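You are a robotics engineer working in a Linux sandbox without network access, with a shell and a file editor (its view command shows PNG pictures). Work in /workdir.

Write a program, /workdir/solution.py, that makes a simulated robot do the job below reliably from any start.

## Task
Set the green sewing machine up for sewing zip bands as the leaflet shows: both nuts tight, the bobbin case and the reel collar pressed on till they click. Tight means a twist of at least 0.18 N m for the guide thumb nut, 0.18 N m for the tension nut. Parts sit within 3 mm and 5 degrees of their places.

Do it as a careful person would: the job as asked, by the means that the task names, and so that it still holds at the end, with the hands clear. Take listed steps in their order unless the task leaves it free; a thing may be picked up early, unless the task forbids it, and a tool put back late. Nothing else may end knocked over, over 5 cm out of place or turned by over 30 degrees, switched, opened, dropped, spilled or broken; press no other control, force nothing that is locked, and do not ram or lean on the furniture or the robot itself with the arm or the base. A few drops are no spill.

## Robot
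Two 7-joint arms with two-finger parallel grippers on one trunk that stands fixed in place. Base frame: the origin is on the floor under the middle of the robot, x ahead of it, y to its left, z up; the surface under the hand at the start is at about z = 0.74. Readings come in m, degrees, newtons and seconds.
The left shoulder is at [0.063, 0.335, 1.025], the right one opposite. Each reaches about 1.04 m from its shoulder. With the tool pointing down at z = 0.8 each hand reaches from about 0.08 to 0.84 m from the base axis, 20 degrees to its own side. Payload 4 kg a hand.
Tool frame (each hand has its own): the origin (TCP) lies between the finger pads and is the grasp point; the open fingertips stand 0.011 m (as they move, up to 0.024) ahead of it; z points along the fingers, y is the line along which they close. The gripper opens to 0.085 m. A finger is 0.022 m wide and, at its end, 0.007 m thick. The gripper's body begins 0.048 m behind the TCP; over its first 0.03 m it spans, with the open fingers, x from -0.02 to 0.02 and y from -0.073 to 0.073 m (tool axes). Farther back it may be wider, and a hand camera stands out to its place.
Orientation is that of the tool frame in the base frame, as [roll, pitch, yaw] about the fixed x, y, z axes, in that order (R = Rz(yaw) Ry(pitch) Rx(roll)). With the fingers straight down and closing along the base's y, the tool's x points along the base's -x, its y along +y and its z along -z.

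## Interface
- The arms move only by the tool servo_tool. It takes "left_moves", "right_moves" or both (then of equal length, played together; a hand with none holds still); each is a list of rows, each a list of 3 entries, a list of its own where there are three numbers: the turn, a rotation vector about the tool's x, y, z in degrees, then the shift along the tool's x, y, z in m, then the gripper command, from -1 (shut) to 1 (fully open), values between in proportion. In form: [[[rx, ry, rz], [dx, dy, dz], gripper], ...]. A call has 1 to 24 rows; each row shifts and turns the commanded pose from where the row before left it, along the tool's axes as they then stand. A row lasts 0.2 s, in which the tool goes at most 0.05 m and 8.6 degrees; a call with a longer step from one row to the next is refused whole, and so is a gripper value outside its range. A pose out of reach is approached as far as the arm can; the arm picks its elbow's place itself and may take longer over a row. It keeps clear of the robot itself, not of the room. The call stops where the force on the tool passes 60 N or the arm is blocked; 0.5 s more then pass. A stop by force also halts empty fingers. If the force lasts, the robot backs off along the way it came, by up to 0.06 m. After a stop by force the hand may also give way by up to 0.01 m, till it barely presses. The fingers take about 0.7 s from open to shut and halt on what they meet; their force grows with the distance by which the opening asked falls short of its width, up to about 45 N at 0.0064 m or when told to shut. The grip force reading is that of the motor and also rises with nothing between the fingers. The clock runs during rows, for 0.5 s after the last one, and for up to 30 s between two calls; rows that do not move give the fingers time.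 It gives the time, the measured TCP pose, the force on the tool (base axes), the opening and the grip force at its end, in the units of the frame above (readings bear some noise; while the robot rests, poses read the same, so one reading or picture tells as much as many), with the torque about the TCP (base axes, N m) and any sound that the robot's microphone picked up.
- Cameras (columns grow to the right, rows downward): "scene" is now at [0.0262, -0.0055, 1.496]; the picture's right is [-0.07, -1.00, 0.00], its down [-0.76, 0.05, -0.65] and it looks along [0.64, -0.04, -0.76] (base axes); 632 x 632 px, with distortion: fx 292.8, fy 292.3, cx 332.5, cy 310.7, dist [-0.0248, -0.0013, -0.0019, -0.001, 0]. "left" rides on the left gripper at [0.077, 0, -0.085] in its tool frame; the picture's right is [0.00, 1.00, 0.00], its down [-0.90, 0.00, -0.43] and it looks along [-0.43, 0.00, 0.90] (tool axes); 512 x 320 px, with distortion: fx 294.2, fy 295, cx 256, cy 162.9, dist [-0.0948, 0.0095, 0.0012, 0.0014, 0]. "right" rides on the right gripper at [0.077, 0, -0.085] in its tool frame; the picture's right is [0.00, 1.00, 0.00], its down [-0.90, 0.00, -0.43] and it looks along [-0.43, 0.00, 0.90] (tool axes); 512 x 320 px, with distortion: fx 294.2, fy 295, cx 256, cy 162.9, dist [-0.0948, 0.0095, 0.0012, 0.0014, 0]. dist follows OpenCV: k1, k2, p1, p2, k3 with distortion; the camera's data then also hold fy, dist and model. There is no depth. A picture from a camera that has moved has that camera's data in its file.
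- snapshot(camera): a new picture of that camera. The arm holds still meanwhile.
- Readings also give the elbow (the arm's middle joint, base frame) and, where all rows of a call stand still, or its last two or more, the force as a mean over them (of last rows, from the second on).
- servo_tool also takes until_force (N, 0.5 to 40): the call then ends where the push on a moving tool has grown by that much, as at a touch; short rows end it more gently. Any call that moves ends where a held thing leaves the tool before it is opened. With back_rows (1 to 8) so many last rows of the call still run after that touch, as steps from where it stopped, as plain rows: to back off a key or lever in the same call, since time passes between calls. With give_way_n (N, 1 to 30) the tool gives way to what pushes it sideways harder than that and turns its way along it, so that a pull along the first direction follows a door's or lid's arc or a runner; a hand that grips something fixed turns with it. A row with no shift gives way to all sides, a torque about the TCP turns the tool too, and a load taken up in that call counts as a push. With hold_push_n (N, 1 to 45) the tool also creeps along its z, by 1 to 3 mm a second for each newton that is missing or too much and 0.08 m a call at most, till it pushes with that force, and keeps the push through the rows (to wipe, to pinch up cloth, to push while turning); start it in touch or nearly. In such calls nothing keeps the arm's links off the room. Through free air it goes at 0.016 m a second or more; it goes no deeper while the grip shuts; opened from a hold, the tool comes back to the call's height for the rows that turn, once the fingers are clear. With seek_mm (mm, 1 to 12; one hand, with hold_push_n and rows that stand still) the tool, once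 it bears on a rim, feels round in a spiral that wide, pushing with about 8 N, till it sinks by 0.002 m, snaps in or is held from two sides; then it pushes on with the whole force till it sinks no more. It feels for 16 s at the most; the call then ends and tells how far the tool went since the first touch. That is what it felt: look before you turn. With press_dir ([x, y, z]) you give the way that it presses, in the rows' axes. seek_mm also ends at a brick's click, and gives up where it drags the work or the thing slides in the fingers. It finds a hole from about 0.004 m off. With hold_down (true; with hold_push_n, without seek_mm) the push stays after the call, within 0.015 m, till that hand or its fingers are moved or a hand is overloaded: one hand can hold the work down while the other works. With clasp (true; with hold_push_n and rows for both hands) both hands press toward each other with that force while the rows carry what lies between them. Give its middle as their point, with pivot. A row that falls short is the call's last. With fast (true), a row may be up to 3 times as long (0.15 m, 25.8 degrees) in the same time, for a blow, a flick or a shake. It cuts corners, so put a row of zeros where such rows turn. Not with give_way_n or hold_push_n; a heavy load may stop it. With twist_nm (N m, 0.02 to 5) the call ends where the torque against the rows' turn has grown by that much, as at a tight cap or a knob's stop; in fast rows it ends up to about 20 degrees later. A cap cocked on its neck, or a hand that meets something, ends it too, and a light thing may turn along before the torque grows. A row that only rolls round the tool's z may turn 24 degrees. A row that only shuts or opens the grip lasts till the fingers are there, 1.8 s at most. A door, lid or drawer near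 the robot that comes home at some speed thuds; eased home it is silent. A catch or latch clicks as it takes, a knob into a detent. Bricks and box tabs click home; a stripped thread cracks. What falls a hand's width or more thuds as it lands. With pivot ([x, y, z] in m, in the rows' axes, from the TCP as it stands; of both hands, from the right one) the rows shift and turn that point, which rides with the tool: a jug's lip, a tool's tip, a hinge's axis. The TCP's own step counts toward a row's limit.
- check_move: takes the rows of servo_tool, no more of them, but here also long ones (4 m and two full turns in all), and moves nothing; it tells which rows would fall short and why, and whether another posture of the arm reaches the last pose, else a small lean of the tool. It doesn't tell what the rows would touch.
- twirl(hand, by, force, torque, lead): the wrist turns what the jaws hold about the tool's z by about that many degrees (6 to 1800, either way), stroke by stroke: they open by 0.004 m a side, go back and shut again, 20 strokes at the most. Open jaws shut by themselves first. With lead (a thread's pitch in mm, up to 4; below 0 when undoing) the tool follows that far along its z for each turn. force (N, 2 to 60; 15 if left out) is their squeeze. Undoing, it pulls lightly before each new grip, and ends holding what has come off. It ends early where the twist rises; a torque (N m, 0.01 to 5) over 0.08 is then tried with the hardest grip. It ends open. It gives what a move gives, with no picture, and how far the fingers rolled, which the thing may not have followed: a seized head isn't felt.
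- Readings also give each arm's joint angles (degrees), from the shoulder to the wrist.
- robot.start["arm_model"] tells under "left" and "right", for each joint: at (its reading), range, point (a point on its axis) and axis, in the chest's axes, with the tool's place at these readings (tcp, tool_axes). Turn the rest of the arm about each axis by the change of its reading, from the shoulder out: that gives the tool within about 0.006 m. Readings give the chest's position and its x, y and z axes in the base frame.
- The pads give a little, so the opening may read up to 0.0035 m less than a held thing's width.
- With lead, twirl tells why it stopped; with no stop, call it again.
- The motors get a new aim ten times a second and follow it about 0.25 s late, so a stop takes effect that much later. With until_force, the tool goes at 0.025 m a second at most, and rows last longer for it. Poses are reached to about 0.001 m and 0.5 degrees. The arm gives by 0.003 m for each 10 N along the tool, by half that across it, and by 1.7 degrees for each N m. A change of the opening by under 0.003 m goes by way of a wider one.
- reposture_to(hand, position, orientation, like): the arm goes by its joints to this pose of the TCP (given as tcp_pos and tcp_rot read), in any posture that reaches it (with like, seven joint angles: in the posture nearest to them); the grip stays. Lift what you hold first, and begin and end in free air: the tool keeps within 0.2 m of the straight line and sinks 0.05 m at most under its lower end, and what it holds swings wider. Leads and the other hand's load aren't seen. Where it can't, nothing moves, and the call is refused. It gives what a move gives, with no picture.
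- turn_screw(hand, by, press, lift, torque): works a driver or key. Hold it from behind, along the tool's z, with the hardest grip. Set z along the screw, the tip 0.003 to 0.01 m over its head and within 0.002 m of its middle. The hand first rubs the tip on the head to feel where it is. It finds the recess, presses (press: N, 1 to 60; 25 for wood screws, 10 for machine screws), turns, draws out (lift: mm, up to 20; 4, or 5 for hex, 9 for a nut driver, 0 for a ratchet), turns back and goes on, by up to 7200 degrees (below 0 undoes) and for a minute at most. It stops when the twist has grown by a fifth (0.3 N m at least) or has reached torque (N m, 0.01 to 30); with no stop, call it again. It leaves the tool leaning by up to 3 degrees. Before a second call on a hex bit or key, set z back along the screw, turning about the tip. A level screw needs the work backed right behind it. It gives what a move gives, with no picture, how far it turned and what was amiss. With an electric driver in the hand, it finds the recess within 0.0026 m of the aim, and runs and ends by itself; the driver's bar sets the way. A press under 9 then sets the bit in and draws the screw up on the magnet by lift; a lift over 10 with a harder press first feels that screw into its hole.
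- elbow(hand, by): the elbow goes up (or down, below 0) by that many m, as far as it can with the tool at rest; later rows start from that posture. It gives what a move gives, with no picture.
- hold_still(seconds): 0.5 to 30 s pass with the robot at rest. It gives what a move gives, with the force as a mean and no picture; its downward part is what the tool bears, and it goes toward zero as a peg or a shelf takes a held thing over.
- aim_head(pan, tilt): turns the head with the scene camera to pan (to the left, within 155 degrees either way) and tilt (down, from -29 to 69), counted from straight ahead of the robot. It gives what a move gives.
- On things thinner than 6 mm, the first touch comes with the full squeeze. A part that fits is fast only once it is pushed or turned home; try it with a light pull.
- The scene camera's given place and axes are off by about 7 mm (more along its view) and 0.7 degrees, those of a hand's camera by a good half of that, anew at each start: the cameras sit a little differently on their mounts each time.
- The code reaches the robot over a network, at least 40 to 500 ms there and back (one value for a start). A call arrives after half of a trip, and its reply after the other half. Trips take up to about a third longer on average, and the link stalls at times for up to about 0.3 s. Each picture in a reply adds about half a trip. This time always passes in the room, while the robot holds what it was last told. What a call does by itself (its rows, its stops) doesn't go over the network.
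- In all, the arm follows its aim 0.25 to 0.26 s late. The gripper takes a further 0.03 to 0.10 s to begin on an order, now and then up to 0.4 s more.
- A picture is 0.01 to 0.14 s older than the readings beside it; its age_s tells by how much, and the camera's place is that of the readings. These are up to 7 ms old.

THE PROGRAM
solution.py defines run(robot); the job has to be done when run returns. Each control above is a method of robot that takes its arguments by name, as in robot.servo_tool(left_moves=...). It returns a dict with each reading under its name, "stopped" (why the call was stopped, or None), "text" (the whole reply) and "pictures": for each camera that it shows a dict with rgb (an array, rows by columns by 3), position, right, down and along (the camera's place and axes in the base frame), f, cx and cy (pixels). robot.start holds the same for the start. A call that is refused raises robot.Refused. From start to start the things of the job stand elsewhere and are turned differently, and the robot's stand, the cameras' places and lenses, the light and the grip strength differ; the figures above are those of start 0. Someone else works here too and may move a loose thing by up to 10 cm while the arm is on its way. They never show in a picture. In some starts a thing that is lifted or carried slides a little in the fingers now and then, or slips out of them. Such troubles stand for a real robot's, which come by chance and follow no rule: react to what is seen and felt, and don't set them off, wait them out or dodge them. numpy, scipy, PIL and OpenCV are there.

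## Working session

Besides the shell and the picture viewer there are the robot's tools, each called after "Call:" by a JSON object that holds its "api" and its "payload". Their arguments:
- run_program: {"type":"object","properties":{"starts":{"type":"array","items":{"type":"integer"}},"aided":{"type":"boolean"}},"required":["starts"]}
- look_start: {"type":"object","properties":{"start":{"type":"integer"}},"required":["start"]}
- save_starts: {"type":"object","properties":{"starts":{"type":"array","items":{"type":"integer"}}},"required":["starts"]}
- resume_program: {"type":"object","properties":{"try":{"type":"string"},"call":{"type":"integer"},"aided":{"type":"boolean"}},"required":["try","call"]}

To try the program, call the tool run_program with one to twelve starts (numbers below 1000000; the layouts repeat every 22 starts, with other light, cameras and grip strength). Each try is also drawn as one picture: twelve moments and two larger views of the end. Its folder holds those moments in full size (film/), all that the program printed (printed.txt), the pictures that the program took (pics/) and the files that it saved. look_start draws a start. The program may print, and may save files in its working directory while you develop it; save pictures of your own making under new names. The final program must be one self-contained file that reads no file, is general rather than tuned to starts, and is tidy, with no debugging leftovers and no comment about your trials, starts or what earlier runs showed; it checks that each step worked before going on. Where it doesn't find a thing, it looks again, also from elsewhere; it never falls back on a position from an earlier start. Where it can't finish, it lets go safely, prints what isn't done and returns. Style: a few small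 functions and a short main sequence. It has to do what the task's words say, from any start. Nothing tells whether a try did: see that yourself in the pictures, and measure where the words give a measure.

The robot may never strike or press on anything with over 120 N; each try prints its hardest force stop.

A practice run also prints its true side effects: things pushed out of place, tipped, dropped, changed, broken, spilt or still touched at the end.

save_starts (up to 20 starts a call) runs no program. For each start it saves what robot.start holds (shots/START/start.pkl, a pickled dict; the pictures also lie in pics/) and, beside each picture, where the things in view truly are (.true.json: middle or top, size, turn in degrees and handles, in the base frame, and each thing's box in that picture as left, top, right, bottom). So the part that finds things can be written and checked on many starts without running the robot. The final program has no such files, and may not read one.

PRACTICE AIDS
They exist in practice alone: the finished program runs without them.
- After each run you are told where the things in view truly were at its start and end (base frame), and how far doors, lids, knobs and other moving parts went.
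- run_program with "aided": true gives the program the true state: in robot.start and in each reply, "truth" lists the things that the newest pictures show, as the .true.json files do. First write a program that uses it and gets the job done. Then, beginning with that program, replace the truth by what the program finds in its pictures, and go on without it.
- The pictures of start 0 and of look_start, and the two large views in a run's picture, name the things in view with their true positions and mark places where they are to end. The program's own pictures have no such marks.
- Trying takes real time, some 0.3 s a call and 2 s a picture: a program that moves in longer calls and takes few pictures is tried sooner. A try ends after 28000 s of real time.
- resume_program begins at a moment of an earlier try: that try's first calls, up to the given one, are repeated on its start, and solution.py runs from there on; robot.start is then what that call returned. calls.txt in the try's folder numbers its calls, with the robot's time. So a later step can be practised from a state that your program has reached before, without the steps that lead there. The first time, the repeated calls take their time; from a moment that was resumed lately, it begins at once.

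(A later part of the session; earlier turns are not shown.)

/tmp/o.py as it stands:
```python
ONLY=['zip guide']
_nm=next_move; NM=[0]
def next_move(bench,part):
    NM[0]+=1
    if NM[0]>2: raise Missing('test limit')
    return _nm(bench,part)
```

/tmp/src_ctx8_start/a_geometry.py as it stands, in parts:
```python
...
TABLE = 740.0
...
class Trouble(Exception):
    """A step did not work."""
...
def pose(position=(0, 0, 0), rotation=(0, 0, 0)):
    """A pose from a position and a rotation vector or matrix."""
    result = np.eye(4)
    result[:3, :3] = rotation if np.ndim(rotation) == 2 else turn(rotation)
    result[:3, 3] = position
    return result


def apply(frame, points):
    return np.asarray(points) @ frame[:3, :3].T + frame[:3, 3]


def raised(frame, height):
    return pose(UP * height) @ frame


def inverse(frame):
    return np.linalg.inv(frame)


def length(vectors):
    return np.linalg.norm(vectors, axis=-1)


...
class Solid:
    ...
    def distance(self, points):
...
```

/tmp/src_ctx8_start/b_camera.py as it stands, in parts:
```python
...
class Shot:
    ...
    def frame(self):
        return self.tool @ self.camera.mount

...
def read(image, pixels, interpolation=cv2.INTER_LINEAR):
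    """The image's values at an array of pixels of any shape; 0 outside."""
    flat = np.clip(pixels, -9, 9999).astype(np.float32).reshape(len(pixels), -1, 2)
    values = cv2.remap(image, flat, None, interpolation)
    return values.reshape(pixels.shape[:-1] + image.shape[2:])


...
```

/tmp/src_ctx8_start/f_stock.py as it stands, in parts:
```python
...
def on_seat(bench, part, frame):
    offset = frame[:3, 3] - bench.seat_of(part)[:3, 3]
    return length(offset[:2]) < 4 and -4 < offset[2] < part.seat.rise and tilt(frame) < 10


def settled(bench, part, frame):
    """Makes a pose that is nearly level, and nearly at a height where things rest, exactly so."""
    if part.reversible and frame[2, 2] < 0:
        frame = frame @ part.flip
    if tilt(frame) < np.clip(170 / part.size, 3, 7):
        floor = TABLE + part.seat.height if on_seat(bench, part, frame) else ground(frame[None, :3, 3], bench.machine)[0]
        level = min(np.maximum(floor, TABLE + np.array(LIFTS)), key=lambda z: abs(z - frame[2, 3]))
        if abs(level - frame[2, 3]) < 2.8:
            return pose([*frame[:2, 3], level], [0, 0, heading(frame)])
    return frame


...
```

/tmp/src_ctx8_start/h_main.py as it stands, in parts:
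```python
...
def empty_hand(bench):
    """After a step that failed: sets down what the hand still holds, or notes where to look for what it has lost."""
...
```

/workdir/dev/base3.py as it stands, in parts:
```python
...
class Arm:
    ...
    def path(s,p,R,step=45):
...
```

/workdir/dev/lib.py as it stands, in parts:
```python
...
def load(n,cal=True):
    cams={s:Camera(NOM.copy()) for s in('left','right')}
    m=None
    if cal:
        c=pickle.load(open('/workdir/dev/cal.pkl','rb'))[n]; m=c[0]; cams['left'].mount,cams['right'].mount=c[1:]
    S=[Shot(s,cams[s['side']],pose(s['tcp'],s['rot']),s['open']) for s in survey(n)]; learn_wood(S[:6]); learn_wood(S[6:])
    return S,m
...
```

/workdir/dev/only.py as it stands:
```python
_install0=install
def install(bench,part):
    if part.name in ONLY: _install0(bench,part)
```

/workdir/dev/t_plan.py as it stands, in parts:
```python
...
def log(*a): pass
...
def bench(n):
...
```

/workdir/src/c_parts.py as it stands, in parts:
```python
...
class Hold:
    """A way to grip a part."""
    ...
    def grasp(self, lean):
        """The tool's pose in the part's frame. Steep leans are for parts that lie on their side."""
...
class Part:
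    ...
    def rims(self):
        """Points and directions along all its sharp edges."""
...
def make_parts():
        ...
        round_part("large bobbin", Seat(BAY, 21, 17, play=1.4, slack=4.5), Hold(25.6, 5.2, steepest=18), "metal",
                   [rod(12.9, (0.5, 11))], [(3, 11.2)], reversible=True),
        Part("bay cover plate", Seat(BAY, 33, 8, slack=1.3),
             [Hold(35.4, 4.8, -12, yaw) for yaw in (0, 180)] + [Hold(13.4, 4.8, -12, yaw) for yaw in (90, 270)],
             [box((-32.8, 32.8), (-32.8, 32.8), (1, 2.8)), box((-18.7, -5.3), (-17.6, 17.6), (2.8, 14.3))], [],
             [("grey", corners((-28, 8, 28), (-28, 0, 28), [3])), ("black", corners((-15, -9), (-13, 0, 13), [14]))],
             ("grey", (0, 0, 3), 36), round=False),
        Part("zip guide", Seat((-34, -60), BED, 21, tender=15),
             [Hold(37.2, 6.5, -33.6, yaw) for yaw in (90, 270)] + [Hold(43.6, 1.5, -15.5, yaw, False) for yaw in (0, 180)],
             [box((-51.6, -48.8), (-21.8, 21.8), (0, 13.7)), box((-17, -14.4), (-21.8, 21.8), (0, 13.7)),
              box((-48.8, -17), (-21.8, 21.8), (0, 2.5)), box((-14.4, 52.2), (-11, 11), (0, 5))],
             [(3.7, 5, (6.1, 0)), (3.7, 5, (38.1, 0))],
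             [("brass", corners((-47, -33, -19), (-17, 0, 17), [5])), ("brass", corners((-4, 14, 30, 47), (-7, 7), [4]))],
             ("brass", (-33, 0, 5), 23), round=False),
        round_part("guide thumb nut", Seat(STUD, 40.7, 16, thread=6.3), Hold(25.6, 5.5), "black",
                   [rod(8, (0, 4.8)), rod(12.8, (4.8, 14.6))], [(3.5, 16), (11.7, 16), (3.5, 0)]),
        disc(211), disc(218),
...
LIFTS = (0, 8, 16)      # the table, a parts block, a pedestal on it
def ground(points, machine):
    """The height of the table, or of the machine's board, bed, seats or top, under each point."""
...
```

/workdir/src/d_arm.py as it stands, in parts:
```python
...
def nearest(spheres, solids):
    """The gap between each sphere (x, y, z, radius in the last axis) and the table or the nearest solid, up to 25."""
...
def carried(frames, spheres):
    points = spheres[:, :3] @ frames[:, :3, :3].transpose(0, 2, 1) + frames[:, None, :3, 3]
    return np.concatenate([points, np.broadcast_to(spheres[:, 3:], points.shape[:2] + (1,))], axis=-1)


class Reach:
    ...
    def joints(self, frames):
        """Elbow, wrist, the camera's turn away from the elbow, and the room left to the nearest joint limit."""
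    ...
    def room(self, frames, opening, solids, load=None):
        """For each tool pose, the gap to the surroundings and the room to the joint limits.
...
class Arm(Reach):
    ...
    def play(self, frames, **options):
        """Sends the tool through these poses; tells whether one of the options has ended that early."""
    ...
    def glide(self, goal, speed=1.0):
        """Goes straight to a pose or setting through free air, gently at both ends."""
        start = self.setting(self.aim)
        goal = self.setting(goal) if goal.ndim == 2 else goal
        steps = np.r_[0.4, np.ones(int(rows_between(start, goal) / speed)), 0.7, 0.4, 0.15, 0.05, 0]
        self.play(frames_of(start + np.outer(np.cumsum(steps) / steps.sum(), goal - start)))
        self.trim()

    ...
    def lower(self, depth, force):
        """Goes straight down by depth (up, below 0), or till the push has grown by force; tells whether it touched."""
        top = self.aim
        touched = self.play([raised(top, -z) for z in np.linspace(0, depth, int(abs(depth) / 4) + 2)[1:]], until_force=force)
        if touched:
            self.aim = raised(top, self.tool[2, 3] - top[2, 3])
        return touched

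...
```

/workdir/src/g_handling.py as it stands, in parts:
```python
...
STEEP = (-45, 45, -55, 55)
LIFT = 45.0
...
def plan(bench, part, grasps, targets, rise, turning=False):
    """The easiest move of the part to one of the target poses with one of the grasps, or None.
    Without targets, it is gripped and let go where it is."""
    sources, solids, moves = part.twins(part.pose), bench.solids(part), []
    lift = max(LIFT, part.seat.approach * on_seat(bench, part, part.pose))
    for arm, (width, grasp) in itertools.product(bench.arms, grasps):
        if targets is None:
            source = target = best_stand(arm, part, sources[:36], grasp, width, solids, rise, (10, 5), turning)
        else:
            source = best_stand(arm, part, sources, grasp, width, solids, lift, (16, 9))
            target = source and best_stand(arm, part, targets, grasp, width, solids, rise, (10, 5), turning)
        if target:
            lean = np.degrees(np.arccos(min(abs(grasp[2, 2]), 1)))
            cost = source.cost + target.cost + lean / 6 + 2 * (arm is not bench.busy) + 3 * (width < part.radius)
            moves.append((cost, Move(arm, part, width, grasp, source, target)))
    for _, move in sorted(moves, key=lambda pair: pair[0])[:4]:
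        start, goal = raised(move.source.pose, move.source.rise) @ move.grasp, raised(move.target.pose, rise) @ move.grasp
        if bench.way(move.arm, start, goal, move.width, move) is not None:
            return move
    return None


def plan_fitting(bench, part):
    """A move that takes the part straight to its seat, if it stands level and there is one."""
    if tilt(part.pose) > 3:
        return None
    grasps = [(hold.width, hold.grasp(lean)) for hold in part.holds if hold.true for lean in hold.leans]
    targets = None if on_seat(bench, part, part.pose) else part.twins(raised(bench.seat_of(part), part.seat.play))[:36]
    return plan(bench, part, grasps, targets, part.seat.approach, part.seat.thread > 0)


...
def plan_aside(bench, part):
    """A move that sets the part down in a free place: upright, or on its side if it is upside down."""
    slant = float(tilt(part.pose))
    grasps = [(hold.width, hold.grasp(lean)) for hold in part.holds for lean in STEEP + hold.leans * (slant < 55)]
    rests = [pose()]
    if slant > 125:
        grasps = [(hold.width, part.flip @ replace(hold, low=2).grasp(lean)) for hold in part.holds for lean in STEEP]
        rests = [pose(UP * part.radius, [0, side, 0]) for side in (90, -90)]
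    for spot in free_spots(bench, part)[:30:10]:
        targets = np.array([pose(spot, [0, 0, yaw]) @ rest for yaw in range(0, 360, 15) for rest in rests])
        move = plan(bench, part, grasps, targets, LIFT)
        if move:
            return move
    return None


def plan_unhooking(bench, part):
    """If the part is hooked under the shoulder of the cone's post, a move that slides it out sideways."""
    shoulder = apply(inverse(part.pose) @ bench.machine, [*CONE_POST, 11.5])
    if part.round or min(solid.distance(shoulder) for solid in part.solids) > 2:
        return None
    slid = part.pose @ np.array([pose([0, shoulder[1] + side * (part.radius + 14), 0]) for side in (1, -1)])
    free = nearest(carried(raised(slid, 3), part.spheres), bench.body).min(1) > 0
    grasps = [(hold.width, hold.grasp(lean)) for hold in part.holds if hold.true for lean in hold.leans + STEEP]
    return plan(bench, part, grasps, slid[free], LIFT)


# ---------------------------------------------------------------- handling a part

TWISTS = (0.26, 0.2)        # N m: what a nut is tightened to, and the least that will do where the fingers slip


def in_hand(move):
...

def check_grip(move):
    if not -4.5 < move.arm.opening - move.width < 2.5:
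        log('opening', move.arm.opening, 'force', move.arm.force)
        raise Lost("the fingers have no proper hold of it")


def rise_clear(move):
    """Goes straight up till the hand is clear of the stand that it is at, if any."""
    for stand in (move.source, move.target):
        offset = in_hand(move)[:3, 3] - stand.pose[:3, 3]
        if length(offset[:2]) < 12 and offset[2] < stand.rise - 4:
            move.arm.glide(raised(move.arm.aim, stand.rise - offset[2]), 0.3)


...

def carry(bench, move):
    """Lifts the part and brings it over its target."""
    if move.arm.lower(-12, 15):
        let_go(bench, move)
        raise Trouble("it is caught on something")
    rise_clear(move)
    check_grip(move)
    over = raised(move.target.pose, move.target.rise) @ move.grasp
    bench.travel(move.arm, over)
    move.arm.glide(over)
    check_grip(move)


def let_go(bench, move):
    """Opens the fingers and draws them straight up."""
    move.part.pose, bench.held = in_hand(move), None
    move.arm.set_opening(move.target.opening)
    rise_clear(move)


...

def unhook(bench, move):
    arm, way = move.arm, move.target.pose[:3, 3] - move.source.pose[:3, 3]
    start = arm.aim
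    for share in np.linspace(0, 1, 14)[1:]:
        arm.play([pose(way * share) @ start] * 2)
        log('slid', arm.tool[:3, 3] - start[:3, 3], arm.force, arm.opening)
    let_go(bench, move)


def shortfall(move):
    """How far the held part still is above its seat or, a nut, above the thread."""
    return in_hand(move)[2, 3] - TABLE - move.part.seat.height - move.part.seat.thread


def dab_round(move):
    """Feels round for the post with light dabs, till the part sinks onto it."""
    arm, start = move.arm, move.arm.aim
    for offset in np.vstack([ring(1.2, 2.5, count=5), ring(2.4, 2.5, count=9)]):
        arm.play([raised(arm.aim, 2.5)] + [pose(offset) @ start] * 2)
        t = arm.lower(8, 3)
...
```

```bash
cd /workdir && cat > /tmp/t12.py <<'EOF'
import sys; sys.path.insert(0,'/workdir/dev')
from t_plan import *
b=bench(2); part=b.parts[3]
solids=b.solids(part)
print([a.shoulder for a in b.arms])
for mid in (-10.5,):
  for yaw in (0,180):
    for lean in (0,-6,6,-12,12,-15,-18,18,-21,-25,25,-32,32,-45,45):
        h=Hold(43.6,1.5,mid,yaw,False); g=h.grasp(lean)
        for arm in b.arms:
            fr=np.array([part.pose@pose([0,y,0])@g for y in np.linspace(0,45,10)])
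            gaps,ease=arm.room(fr,43.6,solids)
            g0=arm.room(np.array([raised(fr[0],z) for z in range(0,50,8)]),43.6+9,solids)[0]
            if gaps.min()>0 : print(mid,yaw,lean,arm.side,gaps.round(1),g0.round(1),ease[[0,-1]].round(), arm.joints(fr)[2][[0,-1]].round())
EOF
python /tmp/t12.py; for s in 0 1 2 3 4 5 24; do python - <<EOF
import pickle,glob
try: print($s,pickle.load(open('shots/$s/start.pkl','rb'))['chest position'])
except Exception as e: print(e)
EOF
done
```

```text
[array([  60. ,  334.9, 1025. ]), array([  60. , -335.1, 1025. ])]
-10.5 0 25 left [5.3 5.3 5.3 5.3 5.3 5.3 5.3 5.3 5.3 5.3] [6.3 6.3 6.3 6.3 6.3 6.3 6.5] [-35. -80.] [262. 262.]
-10.5 0 25 right [5.3 5.3 5.3 5.3 5.3 5.3 5.3 5.3 5.3 5.3] [6.3 6.3 6.3 6.3 6.3 6.3 6.5] [-6. -3.] [247. 248.]
-10.5 0 32 left [5.4 5.4 5.4 5.4 5.4 5.4 5.4 5.4 5.4 5.4] [ 6.7 11.9 14.3 15.  15.  15.  15.5] [-30. -75.] [265. 265.]
-10.5 0 32 right [5.4 5.4 5.4 5.4 5.4 5.4 5.4 5.4 5.4 5.4] [ 6.7 11.9 14.3 15.  15.  15.  15.5] [-5. -3.] [315. 302.]
-10.5 0 45 left [6. 6. 6. 6. 6. 6. 6. 6. 6. 6.] [ 7.1 14.  17.1 20.6 20.6 20.6 20.6] [-28. -73.] [271. 271.]
-10.5 0 45 right [6. 6. 6. 6. 6. 6. 6. 6. 6. 6.] [ 7.1 14.  17.1 20.6 20.6 20.6 20.6] [-15.  -9.] [353. 347.]
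-10.5 180 -6 left [2.8 4.7 4.7 4.7 4.7 4.7 4.4 3.9 3.9 2.8] [ 2.8 -1.  -1.5 -1.5 -1.5 -1.5 -1.6] [ -57. -100.] [74. 75.]
-10.5 180 -6 right [2.8 4.7 4.7 4.7 4.7 4.7 4.4 3.9 3.9 2.8] [ 2.8 -1.  -1.5 -1.5 -1.5 -1.5 -1.6] [-3.  2.] [19. 24.]
-10.5 180 -12 left [5.  5.  5.  5.  5.  5.  3.6 3.2 3.5 5. ] [6.5 7.1 6.6 6.6 6.6 3.6 2.9] [-49. -93.] [76. 77.]
-10.5 180 -12 right [5.  5.  5.  5.  5.  5.  3.6 3.2 3.5 5. ] [6.5 7.1 6.6 6.6 6.6 3.6 2.9] [2. 7.] [24. 29.]
-10.5 180 -15 left [5.1 5.1 5.1 5.1 5.1 5.1 3.9 3.6 3.8 5.1] [ 6.5  9.8 10.8 10.8  9.7  5.8  5.1] [-45. -89.] [78. 78.]
-10.5 180 -15 right [5.1 5.1 5.1 5.1 5.1 5.1 3.9 3.6 3.8 5.1] [ 6.5  9.8 10.8 10.8  9.7  5.8  5.1] [ 6. 11.] [28. 33.]
-10.5 180 -18 left [5.1 5.1 5.1 5.1 5.1 5.1 4.6 4.5 4.6 5.1] [ 6.6  9.8 12.1 14.1 11.7  8.2  6.5] [-42. -86.] [79. 79.]
-10.5 180 -18 right [5.1 5.1 5.1 5.1 5.1 5.1 4.6 4.5 4.6 5.1] [ 6.6  9.8 12.1 14.1 11.7  8.2  6.5] [3. 6.] [34. 39.]
-10.5 180 -21 left [5.2 5.2 5.2 5.2 5.2 5.2 5.2 5.2 5.2 5.2] [ 6.7 10.3 12.5 16.3 14.5 11.   8.4] [-39. -83.] [80. 81.]
-10.5 180 -21 right [5.2 5.2 5.2 5.2 5.2 5.2 5.2 5.2 5.2 5.2] [ 6.7 10.3 12.5 16.3 14.5 11.   8.4] [-1.  2.] [43. 48.]
-10.5 180 -25 left [5.3 5.3 5.3 5.3 5.3 5.3 5.3 5.3 5.3 5.3] [ 6.7 10.8 13.1 17.3 18.2 14.1 11.2] [-35. -80.] [82. 82.]
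-10.5 180 -25 right [5.3 5.3 5.3 5.3 5.3 5.3 5.3 5.3 5.3 5.3] [ 6.7 10.8 13.1 17.3 18.2 14.1 11.2] [-6. -3.] [67. 68.]
-10.5 180 -32 left [5.4 5.4 5.4 5.4 5.4 5.4 5.4 5.4 5.4 5.4] [ 6.7 11.9 14.3 18.9 18.9 18.9 16.3] [-30. -75.] [85. 85.]
-10.5 180 -32 right [5.4 5.4 5.4 5.4 5.4 5.4 5.4 5.4 5.4 5.4] [ 6.7 11.9 14.3 18.9 18.9 18.9 16.3] [-5. -3.] [135. 122.]
-10.5 180 -45 left [5.5 5.5 5.5 5.5 5.5 5.5 5.5 5.5 5.5 5.5] [ 5.5 13.5 17.1 20.6 20.6 20.6 20.6] [-28. -73.] [91. 91.]
-10.5 180 -45 right [5.5 5.5 5.5 5.5 5.5 5.5 5.5 5.5 5.5 5.5] [ 5.5 13.5 17.1 20.6 20.6 20.6 20.6] [18. 16.] [173. 167.]
0 [-0.0001, -0.0001, 1.0249]
1 [0.0001, -0.0002, 1.0249]
2 [0.0, -0.0001, 1.025]
3 [0.0001, -0.0002, 1.0248]
4 [0.0002, 0.0, 1.0245]
5 [0.0, -0.0002, 1.0247]
[Errno 2] No such file or directory: 'shots/24/start.pkl'
```

```bash
cd /workdir && python - <<'EOF'
def sub(f, a, b):
    s=open(f).read(); assert s.count(a)==1, (f, a, s.count(a)); open(f,'w').write(s.replace(a,b))
g='src/g_handling.py'; c='src/c_parts.py'; f='src/f_stock.py'; h='src/h_main.py'
sub(c,'Hold(43.6, 1.5, -15.5, yaw, False)','Hold(43.6, 1.5, -10.5, yaw, False)')
sub(f,'''    """If the part is hooked under the shoulder of the cone's post, a move that slides it out sideways."""''','''    """If the part is wedged under the shoulder of the cone's post, a move that pushes it out sideways."""''')
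sub(f,'for hold in part.holds if hold.true for lean in hold.leans + STEEP]','for hold in part.holds if hold.yaw % 180 == 0 for lean in range(-30, 31, 3)]')
sub(g,'''    """Goes straight up till the hand is clear of the stand that it is at, if any."""''','''    """Goes straight up till the hand is clear of the stand that it is at, if any; tells whether it got there."""''')
sub(g,'''            move.arm.glide(raised(move.arm.aim, stand.rise - offset[2]), 0.3)
''','''            return not move.arm.lower(offset[2] - stand.rise, 15)
    return True
''')
sub(g,'''    """Lifts the part and brings it over its target."""
    if move.arm.lower(-12, 15):
        let_go(bench, move)
        raise Trouble("it is caught on something")
    rise_clear(move)
    check_grip(move)
''','''    """Lifts the part and brings it over its target."""
    lift(bench, move)
''')
sub(g,'''def carry(bench, move):''','''def lift(bench, move):
    if not rise_clear(move):
        let_go(bench, move)
        raise Trouble("it is caught on something")
    check_grip(move)


def carry(bench, move):''')
sub(h,'''        check_grip(move)
        rise_clear(move)
''','''        check_grip(move)
        lift(bench, move)
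''')
s=open(g).read()
a=s.index('def unhook'); b=s.index('def shortfall')
s=s[:a]+'''def unhook(bench, move):
    """Pushes a wedged part steadily sideways and sets it down elsewhere. If that takes long, it is let go,
    since it turns in the fingers meanwhile."""
    arm, start, lead = move.arm, move.arm.aim, 0.0
    way = move.target.pose[:3, 3] - move.source.pose[:3, 3]
    along = way / length(way)
    for _ in range(30):
        gone = (arm.tool - start)[:3, 3] @ along
        log('slid %.1f lead %.1f' % (gone, lead), arm.force, arm.opening)
        if gone > length(way) - 4:
            arm.play([pose(way) @ start] * 4)
            return empty_hand(bench)
        lead = np.clip(lead + (SHOVE + arm.force @ along) / 4, 0, 30)
        arm.play([pose(along * (gone + lead)) @ start] * 24)
    arm.play([pose(along * gone) @ start] * 4)
    let_go(bench, move)


'''+s[b:]
s=s.replace('''where the fingers slip
''','''where the fingers slip
SHOVE = 28.0                # N: the steady push on a part that is wedged
''')
open(g,'w').write(s)
EOF
cat > /tmp/t12.py <<'EOF'
import sys; sys.path.insert(0,'/workdir/dev')
from t_plan import *
b=bench(2); part=b.parts[3]; p0=part.pose
for dy,dyaw in ((0,0),(0,-1),(12,5),(24,10),(34,15)):
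    part.pose=p0@pose([0,dy,0])@pose([-34,0,0],[0,0,dyaw])@pose([34,0,0])
    m=plan_unhooking(b,part); print(dy,dyaw,m and (m.arm.side,m.width,np.degrees(np.arcsin(m.grasp[2,0])),m.source.cost,m.target.cost,(inverse(m.source.pose)@m.target.pose)[1,3]))
EOF
python /tmp/t12.py; sed -i 's/NM\[0\]>2/NM[0]>7/' /tmp/o.py; python dev/build.py dev/hooks.py dev/only.py /tmp/o.py
```

```text
0 0 ('right', 37.2, np.float64(-25.0), np.float64(2.05276128692696), np.float64(0.0), np.float64(45.49350093512379))
0 -1 ('right', 37.2, np.float64(-25.0), np.float64(1.7233882212490255), np.float64(0.0), np.float64(45.48982120414189))
12 5 ('right', 37.2, np.float64(-18.000000000000004), np.float64(0.09815257604884922), np.float64(0.0), np.float64(33.51328126058024))
24 10 ('right', 37.2, np.float64(-6.000000000000001), np.float64(0.31123363438871254), np.float64(0.0), np.float64(21.732771860255866))
34 15 ('right', 37.2, np.float64(0.0), np.float64(0.19542182093875754), np.float64(0.0), np.float64(12.354400674309659))Traceback (most recent call last):
  File "<stdin>", line 5, in <module>
  File "<stdin>", line 2, in sub
AssertionError: ('src/f_stock.py', '    """If the part is hooked under the shoulder of the cone\'s post, a move that slides it out sideways."""', 0)
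```

```bash
cd /workdir && grep -n "def plan_unhooking\|def best_stand\|def plan(" src/*.py; grep -n "43.6" src/c_parts.py | cut -c1-140
```

```text
src/g_handling.py:29:def best_stand(arm, part, poses, grasp, width, solids, rise, spares, turning=False):
src/g_handling.py:57:def plan(bench, part, grasps, targets, rise, turning=False):
src/g_handling.py:112:def plan_unhooking(bench, part):
170:             [Hold(37.2, 6.5, -33.6, yaw) for yaw in (90, 270)] + [Hold(43.6, 1.5, -10.5, yaw, False) for yaw in (0, 180)],
```

```bash
cd /workdir && python - <<'EOF'
def sub(f, a, b):
    s=open(f).read(); assert s.count(a)==1, (f, a, s.count(a)); open(f,'w').write(s.replace(a,b))
g='src/g_handling.py'; f=g; h='src/h_main.py'
sub(f,'''    """If the part is hooked under the shoulder of the cone's post, a move that slides it out sideways."""''','''    """If the part is wedged under the shoulder of the cone's post, a move that pushes it out sideways."""''')
sub(f,'for hold in part.holds if hold.true for lean in hold.leans + STEEP]','for hold in part.holds if hold.yaw % 180 == 0 for lean in range(-30, 31, 3)]')
sub(g,'''    """Goes straight up till the hand is clear of the stand that it is at, if any."""''','''    """Goes straight up till the hand is clear of the stand that it is at, if any; tells whether it got there."""''')
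sub(g,'''            move.arm.glide(raised(move.arm.aim, stand.rise - offset[2]), 0.3)
''','''            return not move.arm.lower(offset[2] - stand.rise, 15)
    return True
''')
sub(g,'''    """Lifts the part and brings it over its target."""
    if move.arm.lower(-12, 15):
        let_go(bench, move)
        raise Trouble("it is caught on something")
    rise_clear(move)
    check_grip(move)
''','''    """Lifts the part and brings it over its target."""
    lift(bench, move)
''')
sub(g,'''def carry(bench, move):''','''def lift(bench, move):
    if not rise_clear(move):
        let_go(bench, move)
        raise Trouble("it is caught on something")
    check_grip(move)


def carry(bench, move):''')
sub(h,'''        check_grip(move)
        rise_clear(move)
''','''        check_grip(move)
        lift(bench, move)
''')
s=open(g).read()
a=s.index('def unhook'); b=s.index('def shortfall')
s=s[:a]+'''def unhook(bench, move):
    """Pushes a wedged part steadily sideways and sets it down elsewhere. If that takes long, it is let go,
    since it turns in the fingers meanwhile."""
    arm, start, lead = move.arm, move.arm.aim, 0.0
    way = move.target.pose[:3, 3] - move.source.pose[:3, 3]
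    along = way / length(way)
    for _ in range(30):
        gone = (arm.tool - start)[:3, 3] @ along
        log('slid %.1f lead %.1f' % (gone, lead), arm.force, arm.opening)
        if gone > length(way) - 4:
            arm.play([pose(way) @ start] * 4)
            return empty_hand(bench)
        lead = np.clip(lead + (SHOVE + arm.force @ along) / 4, 0, 30)
        arm.play([pose(along * (gone + lead)) @ start] * 24)
    arm.play([pose(along * gone) @ start] * 4)
    let_go(bench, move)


'''+s[b:]
s=s.replace('''where the fingers slip
''','''where the fingers slip
SHOVE = 28.0                # N: the steady push on a part that is wedged
''')
open(g,'w').write(s)
EOF
python /tmp/t12.py; python dev/build.py dev/hooks.py dev/only.py /tmp/o.py; cat /tmp/o.py
```

```text
0 0 None
0 -1 None
12 5 ('right', 43.6, np.float64(-14.999999999999998), np.float64(6.816539266501355), np.float64(5.354383928647815), np.float64(33.51328126058024))
24 10 ('right', 43.6, np.float64(-12.0), np.float64(0.42137476886143627), np.float64(3.0361618100215364), np.float64(21.732771860255866))
34 15 ('right', 43.6, np.float64(-9.0), np.float64(0.03505555163969805), np.float64(0.8239367767982246), np.float64(12.354400674309659))
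ONLY=['zip guide']
_nm=next_move; NM=[0]
def next_move(bench,part):
    NM[0]+=1
    if NM[0]>7: raise Missing('test limit')
    return _nm(bench,part)
```

```bash
cd /workdir && cat > /tmp/t13.py <<'EOF'
import sys; sys.path.insert(0,'/workdir/dev')
from t_plan import *
b=bench(2); part=b.parts[3]; arm=b.arms[1]; solids=b.solids(part)
for lean in (-12,-15,-18,-21,-24):
    g=Hold(43.6,1.5,-10.5,180,False).grasp(lean)
    for y,sp in ((0,9),(0,16),(45.5,5)):
        fr=np.array([raised(part.pose@pose([0,y,0])@g,z) for z in (0,8,17,26,36,45)])
        gaps,ease=arm.room(fr,43.6+sp,solids); print(lean,y,sp,gaps.round(1),ease.round(1))
EOF
python /tmp/t13.py
```

```text
-12 0 9 [6.5 7.1 6.6 6.6 5.5 2.9] [1.8 1.6 1.4 1.1 0.9 0.7]
-12 0 16 [7.  7.  6.6 6.6 6.  2.7] [1.8 1.6 1.4 1.1 0.9 0.7]
-12 45.5 5 [5.  5.5 5.5 5.5 5.8 9.1] [7.1 6.9 6.6 6.4 6.1 5.9]
-15 0 9 [ 6.5  9.8 10.8 10.5  7.4  5.1] [5.7 5.3 4.9 4.5 4.  3.7]
-15 0 16 [ 6.9  7.   9.9 10.8  8.1  3.7] [5.7 5.3 4.9 4.5 4.  3.7]
-15 45.5 5 [5.3 6.7 6.7 6.7 7.1 8.5] [11.2 10.9 10.5 10.1  9.6  9.2]
-18 0 9 [ 6.6  9.8 12.3 13.7  9.6  7.2] [3.5 4.4 5.6 6.7 8.1 7.9]
-18 0 16 [ 7.   7.2 10.1 14.7  9.5  5.2] [3.5 4.4 5.6 6.7 8.1 7.9]
-18 45.5 5 [5.9 8.2 8.2 8.2 8.2 8.2] [ 6.5  7.4  8.5  9.6 10.9 12.1]
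-21 0 9 [ 6.7 10.3 12.8 17.6 12.6  9.2] [-1.3 -0.4  0.7  1.9  3.2  4.4]
-21 0 16 [ 7.4  7.7 10.7 17.1 11.4  7.6] [-1.3 -0.4  0.7  1.9  3.2  4.4]
-21 45.5 5 [6.  8.5 8.5 8.5 8.5 8.5] [2.  2.9 4.  5.1 6.3 7.5]
-24 0 9 [ 6.7 10.7 13.3 18.1 15.2 11.6] [-5.4 -4.6 -3.6 -2.5 -1.3 -0.2]
-24 0 16 [ 7.8  8.2 11.4 17.7 13.8 10.3] [-5.4 -4.6 -3.6 -2.5 -1.3 -0.2]
-24 45.5 5 [6.  8.9 8.9 8.9 8.9 8.9] [-1.8 -1.   0.   1.   2.2  3.2]
```

```bash
cd /workdir && python - <<'EOF'
def sub(f, a, b):
    s=open(f).read(); assert s.count(a)==1, (f, a, s.count(a)); open(f,'w').write(s.replace(a,b))
g='src/g_handling.py'
sub(g,'''def plan(bench, part, grasps, targets, rise, turning=False):
    """The easiest move of the part to one of the target poses with one of the grasps, or None.
    Without targets, it is gripped and let go where it is."""''','''def possible_moves(bench, part, grasps, targets, rise, turning=False):
    """The moves of the part to one of the target poses with one of the grasps, the easiest first.
    Without targets, it is gripped and let go where it is."""''')
sub(g,'''    for _, move in sorted(moves, key=lambda pair: pair[0])[:4]:
        start, goal = raised(move.source.pose, move.source.rise) @ move.grasp, raised(move.target.pose, rise) @ move.grasp
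''','''    return [move for _, move in sorted(moves, key=lambda pair: pair[0])]


def first_with_a_way(bench, moves):
    for move in moves[:4]:
        start, goal = (raised(stand.pose, stand.rise) @ move.grasp for stand in (move.source, move.target))
''')
sub(g,'return plan(bench, part, grasps, targets, part.seat.approach, part.seat.thread > 0)','return first_with_a_way(bench, possible_moves(bench, part, grasps, targets, part.seat.approach, part.seat.thread > 0))')
sub(g,'move = plan(bench, part, grasps, targets, LIFT)','move = first_with_a_way(bench, possible_moves(bench, part, grasps, targets, LIFT))')
sub(g,'return plan(bench, part, grasps, slid[free], LIFT)','return next(iter(possible_moves(bench, part, grasps, slid[free], LIFT)), None)')
EOF
python /tmp/t12.py; python dev/build.py dev/hooks.py dev/only.py /tmp/o.py
```

```text
0 0 ('right', 43.6, np.float64(-18.000000000000004), np.float64(13.332030144298496), np.float64(8.380078771609101), np.float64(45.49350093512379))
0 -1 ('right', 43.6, np.float64(-18.000000000000004), np.float64(14.85190769978459), np.float64(8.394376592135071), np.float64(45.48982120414189))
12 5 ('right', 43.6, np.float64(-14.999999999999998), np.float64(6.816539266501355), np.float64(5.354383928647815), np.float64(33.51328126058024))
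24 10 ('right', 43.6, np.float64(-12.0), np.float64(0.42137476886143627), np.float64(3.0361618100215364), np.float64(21.732771860255866))
34 15 ('right', 43.6, np.float64(-9.0), np.float64(0.03505555163969805), np.float64(0.8239367767982246), np.float64(12.354400674309659))
```

Call:
{"api": "run_program", "payload": {"starts": [2], "aided": true}}

```text
start 2: the program ran to its end; ended at 880 s after 284 calls; force stops 0; side effects: none; picture: runs/042_start2/film.png
truly, at the start (base frame, m): large bobbin middle [0.577, 0.415, 0.761], turned -90.0 degrees; bay cover plate middle [0.468, 0.425, 0.747], turned 3.0 degrees; zip guide middle [0.622, -0.21, 0.757], turned -151.0 degrees; tension disc middle [0.488, -0.329, 0.759], turned -98.0 degrees; tension disc middle [0.479, -0.397, 0.759], turned -98.0 degrees; tension spring middle [0.59, 0.482, 0.749], turned 46.0 degrees; cone dish middle [0.626, -0.353, 0.761], turned -98.0 degrees; small thread cone middle [0.488, -0.177, 0.791], turned -130.0 degrees; zip reel middle [0.71, 0.524, 0.755], turned -20.0 degrees; bobbin case middle [0.516, 0.027, 0.746], turned 30.0 degrees; tension nut middle [0.498, 0.327, 0.748], turned 108.0 degrees
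truly, at the end (base frame, m): large bobbin middle [0.577, 0.415, 0.761], turned -90.0 degrees; bay cover plate middle [0.468, 0.425, 0.747], turned 3.0 degrees; zip guide middle [0.648, -0.241, 0.757], turned -141.0 degrees; tension disc middle [0.488, -0.329, 0.759], turned -98.0 degrees; tension disc middle [0.479, -0.397, 0.759], turned -98.0 degrees; tension spring middle [0.59, 0.482, 0.749], turned 46.0 degrees; cone dish middle [0.626, -0.353, 0.761], turned -98.0 degrees; small thread cone middle [0.488, -0.177, 0.791], turned -130.0 degrees; zip reel middle [0.71, 0.524, 0.755], turned -20.0 degrees; bobbin case middle [0.516, 0.027, 0.746], turned 30.0 degrees; guide thumb nut middle [0.791, -0.001, 0.748], turned 44.0 degrees; tension nut middle [0.498, 0.327, 0.748], turned 108.0 degrees; reel collar middle [0.794, 0.089, 0.746], turned -169.0 degrees; scrap tray middle [0.617, 0.67, 0.752], turned -90.0 degrees; parts block middle [0.553, -0.373, 0.748], turned -98.0 degrees; folded yellow t-shirt middle [0.489, -0.875, 0.771], turned -89.0 degrees
Stopped: test limit. Not done: bobbin case, large bobbin, bay cover plate, zip guide, guide thumb nut, tension disc, tension disc, tension spring, tension nut, cone dish, small thread cone, zip reel, reel collar
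```

```bash
cd /workdir && cut -c1-200 runs/042_start2/log.txt | grep -v "STOCK\|REACH" | awk '!/slid/ || NR%4==0' | head -90
```

```text
[ 107] machine [636.9  20.3 740. ] misfit 0.15
[ 148] inspect zip guide [ 623. -210.  750.] -> (array([ 622., -210.,  750.]), 0, 'sure 0.56', 'shots', 20, 'true', (array([0.2, 0.2, 0.1]), 1, np.float64(0.3)))
[ 148] MOVE unhook zip guide right w 43.6 lean -18 tilt 0 [630, -206, 776, 29, 16, 9] 16 12.9 0.0 -> [652, -245, 776, 29, 16, 9] 10 8.0 0.0
[ 164] hover zip guide support 0.45 [ 1.1  0.  -0. ]
[ 172] gripped off [-0.7 -0.2 -0.5] opening 0.3 [ 0.1 -1.3  0.3]
[ 183] slid 0.8 lead 12.8 [-6.   9.6  1. ] 43.9
[ 205] slid 2.4 lead 24.1 [-12.4  19.2   3.9] 43.9
[ 227] slid 4.5 lead 27.6 [-14.   22.1   4.4] 43.9
[ 249] slid 6.3 lead 28.6 [-15.1  22.8   5. ] 43.9
[ 270] slid 8.0 lead 29.1 [-15.   23.2   5. ] 43.9
[ 292] slid 9.8 lead 29.3 [-15.2  23.4   5. ] 43.9
[ 314] slid 11.5 lead 29.6 [-15.4  23.3   4.9] 43.9
[ 352] inspect zip guide [ 630. -220.  750.] -> (array([ 630.2, -221.8,  750. ]), 0, 'sure 0.57', 'shots', 23, 'true', (array([0. , 0. , 0.1]), 1, np.float64(0.7)))
[ 352] MOVE unhook zip guide right w 43.6 lean -15 tilt 0 [638, -216, 776, 33, 13, 8] 16 9.4 0.0 -> [657, -244, 776, 33, 13, 8] 10 6.7 0.0
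[ 362] hover zip guide support 0.49 [ 0.1 -0.  -0. ]
[ 370] gripped off [-0.1  0.3  0.1] opening 0.3 [0.4 0.  0.1]
[ 370] slid -0.2 lead 0.0 [0.4 0.  0.1] 43.9
[ 391] slid 1.3 lead 18.8 [-13.1  15.4   3.4] 43.9
[ 413] slid 2.9 lead 24.1 [-16.2  20.1   4.3] 43.9
[ 435] slid 4.6 lead 25.9 [-16.3  21.4   4.3] 43.9
[ 457] slid 6.4 lead 26.5 [-16.4  22.1   4.1] 43.9
[ 479] slid 8.1 lead 26.5 [-16.8  21.9   3.6] 44.4
[ 500] slid 9.9 lead 27.0 [-17.3  22.4   2.9] 44.4
[ 522] slid 11.9 lead 27.2 [-16.7  22.2   2.6] 44.4
[ 548] inspect zip guide [ 638. -231.  748.] -> (array([ 638.4, -232.2,  750. ]), 0, 'sure 0.58', 'shots', 26, 'true', (array([-0.2,  0.4,  0.1]), 1, np.float64(0.7)))
[ 548] MOVE unhook zip guide right w 43.6 lean -15 tilt 0 [646, -226, 776, 37, 12, 9] 16 1.6 0.0 -> [660, -244, 776, 37, 12, 9] 10 6.5 0.0
[ 558] hover zip guide support 0.47 [ 0.4 -0.  -0. ]
[ 565] gripped off [-0.6 -0.2  0.5] opening 0.7 [-0.4  0.2  1.2]
[ 576] slid 0.5 lead 11.8 [-11.4   8.6   4.3] 44.3
[ 598] slid 2.1 lead 21.7 [-19.5  15.1   7. ] 44.3
[ 620] slid 3.8 lead 24.5 [-21.1  17.5   7.4] 44.2
[ 642] slid 5.8 lead 25.5 [-21.1  18.2   7.5] 44.2
[ 663] slid 7.5 lead 25.9 [-20.4  18.9   7.3] 44.2
[ 685] slid 9.4 lead 26.2 [-21.2  19.3   7.7] 44.2
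[ 707] slid 11.2 lead 26.1 [-21.3  19.2   7.8] 44.2
[ 748] inspect zip guide [ 648. -240.  750.] -> (array([ 647.9, -240.6,  748. ]), 0, 'sure 0.60', 'shots', 29, 'true', (array([ 0.3, -0.2,  2.1]), 2, np.float64(0.3)))
[ 748] MOVE set_down zip guide right w 37.2 lean -6 tilt 0 [674, -220, 778, 129, -4, 5] 16 0.0 0.0 -> [346, 0, 770, 270, 0, -6] 10 0.0 0.0
[ 755] hover zip guide support 0.56 [-0.2  1.1 -0. ]
[ 762] gripped off [-0.4  0.4  0.6] opening -1.3 [-0.6  1.   0.6]
[ 768] TROUBLE zip guide it is caught on something
[ 782] inspect zip guide [ 648. -240.  748.] -> (array([ 647.8, -240.9,  748. ]), 0, 'sure 0.61', 'shots', 32, 'true', (array([0.4, 0.1, 2.1]), 2, np.float64(0.3)))
[ 782] MOVE set_down zip guide right w 37.2 lean -6 tilt 0 [674, -220, 778, 129, -4, 5] 16 0.0 0.0 -> [346, 0, 770, 270, 0, -6] 10 0.0 0.0
[ 790] hover zip guide support 0.57 [-0.5  1.4 -0. ]
[ 796] gripped off [-0.1  0.3  1.1] opening -1.0 [0.1 0.1 2.1]
[ 802] TROUBLE zip guide it is caught on something
[ 816] inspect zip guide [ 648. -240.  748.] -> (array([ 647.3, -240.8,  748. ]), 0, 'sure 0.62', 'shots', 35, 'true', (array([ 0.9, -0. ,  2.1]), 2, np.float64(0.3)))
[ 816] MOVE set_down zip guide right w 37.2 lean -6 tilt 0 [674, -220, 778, 129, -4, 5] 16 0.0 0.0 -> [346, 0, 770, 270, 0, -6] 10 0.0 0.0
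[ 825] hover zip guide support 0.57 [ 0.1  1.3 -0. ]
[ 832] gripped off [0. 0. 1.] opening -1.3 [-0.3 -0.1  1.9]
[ 837] TROUBLE zip guide it is caught on something
[ 852] inspect zip guide [ 647. -240.  748.] -> (array([ 647.5, -240.6,  748. ]), 0, 'sure 0.61', 'shots', 38, 'true', (array([ 0.7, -0.2,  2.1]), 2, np.float64(0.3)))
[ 852] MOVE set_down zip guide right w 37.2 lean -6 tilt 0 [674, -220, 778, 129, -4, 5] 16 0.0 0.0 -> [346, 0, 770, 270, 0, -6] 10 0.0 0.0
[ 860] hover zip guide support 0.56 [-0.6  1.2  0. ]
[ 868] gripped off [ 0.7 -0.7  1.2] opening -1.0 [-0.3 -0.6  2. ]
[ 874] TROUBLE zip guide it is caught on something
[ 880] END
```

```bash
cd /workdir && python - <<'EOF'
def sub(f, a, b):
    s=open(f).read(); assert s.count(a)==1, (f, a, s.count(a)); open(f,'w').write(s.replace(a,b))
g='src/g_handling.py'; f='src/f_stock.py'
sub(f,'''        floor = TABLE + part.seat.height if on_seat(bench, part, frame) else ground(frame[None, :3, 3], bench.machine)[0]
        level = min(np.maximum(floor, TABLE + np.array(LIFTS)), key=lambda z: abs(z - frame[2, 3]))
''','''        under = apply(frame, part.rims[:, :3] * [0.9, 0.9, 0])
        floors = [TABLE + part.seat.height] if on_seat(bench, part, frame) else np.unique(ground(under, bench.machine))
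        level = min(np.maximum.outer(floors, TABLE + np.array(LIFTS)).ravel(), key=lambda z: abs(z - frame[2, 3]))
''')
s=open(g).read()
a=s.index('    if part.round or min(solid.distance(shoulder)'); b=s.index('# ---------------------------------------------------------------- handling a part')
s=s[:a]+'''    if part.round or min(solid.distance(shoulder) for solid in part.solids) > 8.5:
        return None
    shifts = sorted(shoulder[1] + (part.radius + 14) * np.array([1, -1]), key=abs)
    slid = part.pose @ np.array([pose([0, shift, 0]) for shift in shifts])
    free = nearest(carried(raised(slid, 3), part.spheres), bench.body).min(1) > 0
    grasps = [(hold.width, hold.grasp(lean)) for hold in part.holds if hold.yaw % 180 == 0 for lean in range(-30, 31, 3)]
    return next(iter(possible_moves(bench, part, grasps, slid[free][:1], LIFT)), None)


'''+s[b:]
open(g,'w').write(s)
sub(g,'if gone > length(way) - 4:','if gone > length(way) - 2:')
EOF
sed -i 's/(34,15))/(34,15),(38,10))/' /tmp/t12.py; python /tmp/t12.py; python dev/build.py dev/hooks.py
```

```text
0 0 ('right', 43.6, np.float64(-18.000000000000004), np.float64(13.332030144298496), np.float64(8.380078771609101), np.float64(45.49350093512379))
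0 -1 ('right', 43.6, np.float64(-18.000000000000004), np.float64(14.85190769978459), np.float64(8.394376592135071), np.float64(45.48982120414189))
12 5 ('right', 43.6, np.float64(-14.999999999999998), np.float64(6.816539266501355), np.float64(5.354383928647815), np.float64(33.51328126058024))
24 10 ('right', 43.6, np.float64(-12.0), np.float64(0.42137476886143627), np.float64(3.0361618100215364), np.float64(21.732771860255866))
34 15 ('right', 43.6, np.float64(-9.0), np.float64(0.03505555163969805), np.float64(0.8239367767982246), np.float64(12.354400674309659))
38 10 ('right', 43.6, np.float64(12.0), np.float64(0.3126280193850067), np.float64(1.0840434316456684), np.float64(7.945463318084649))
```

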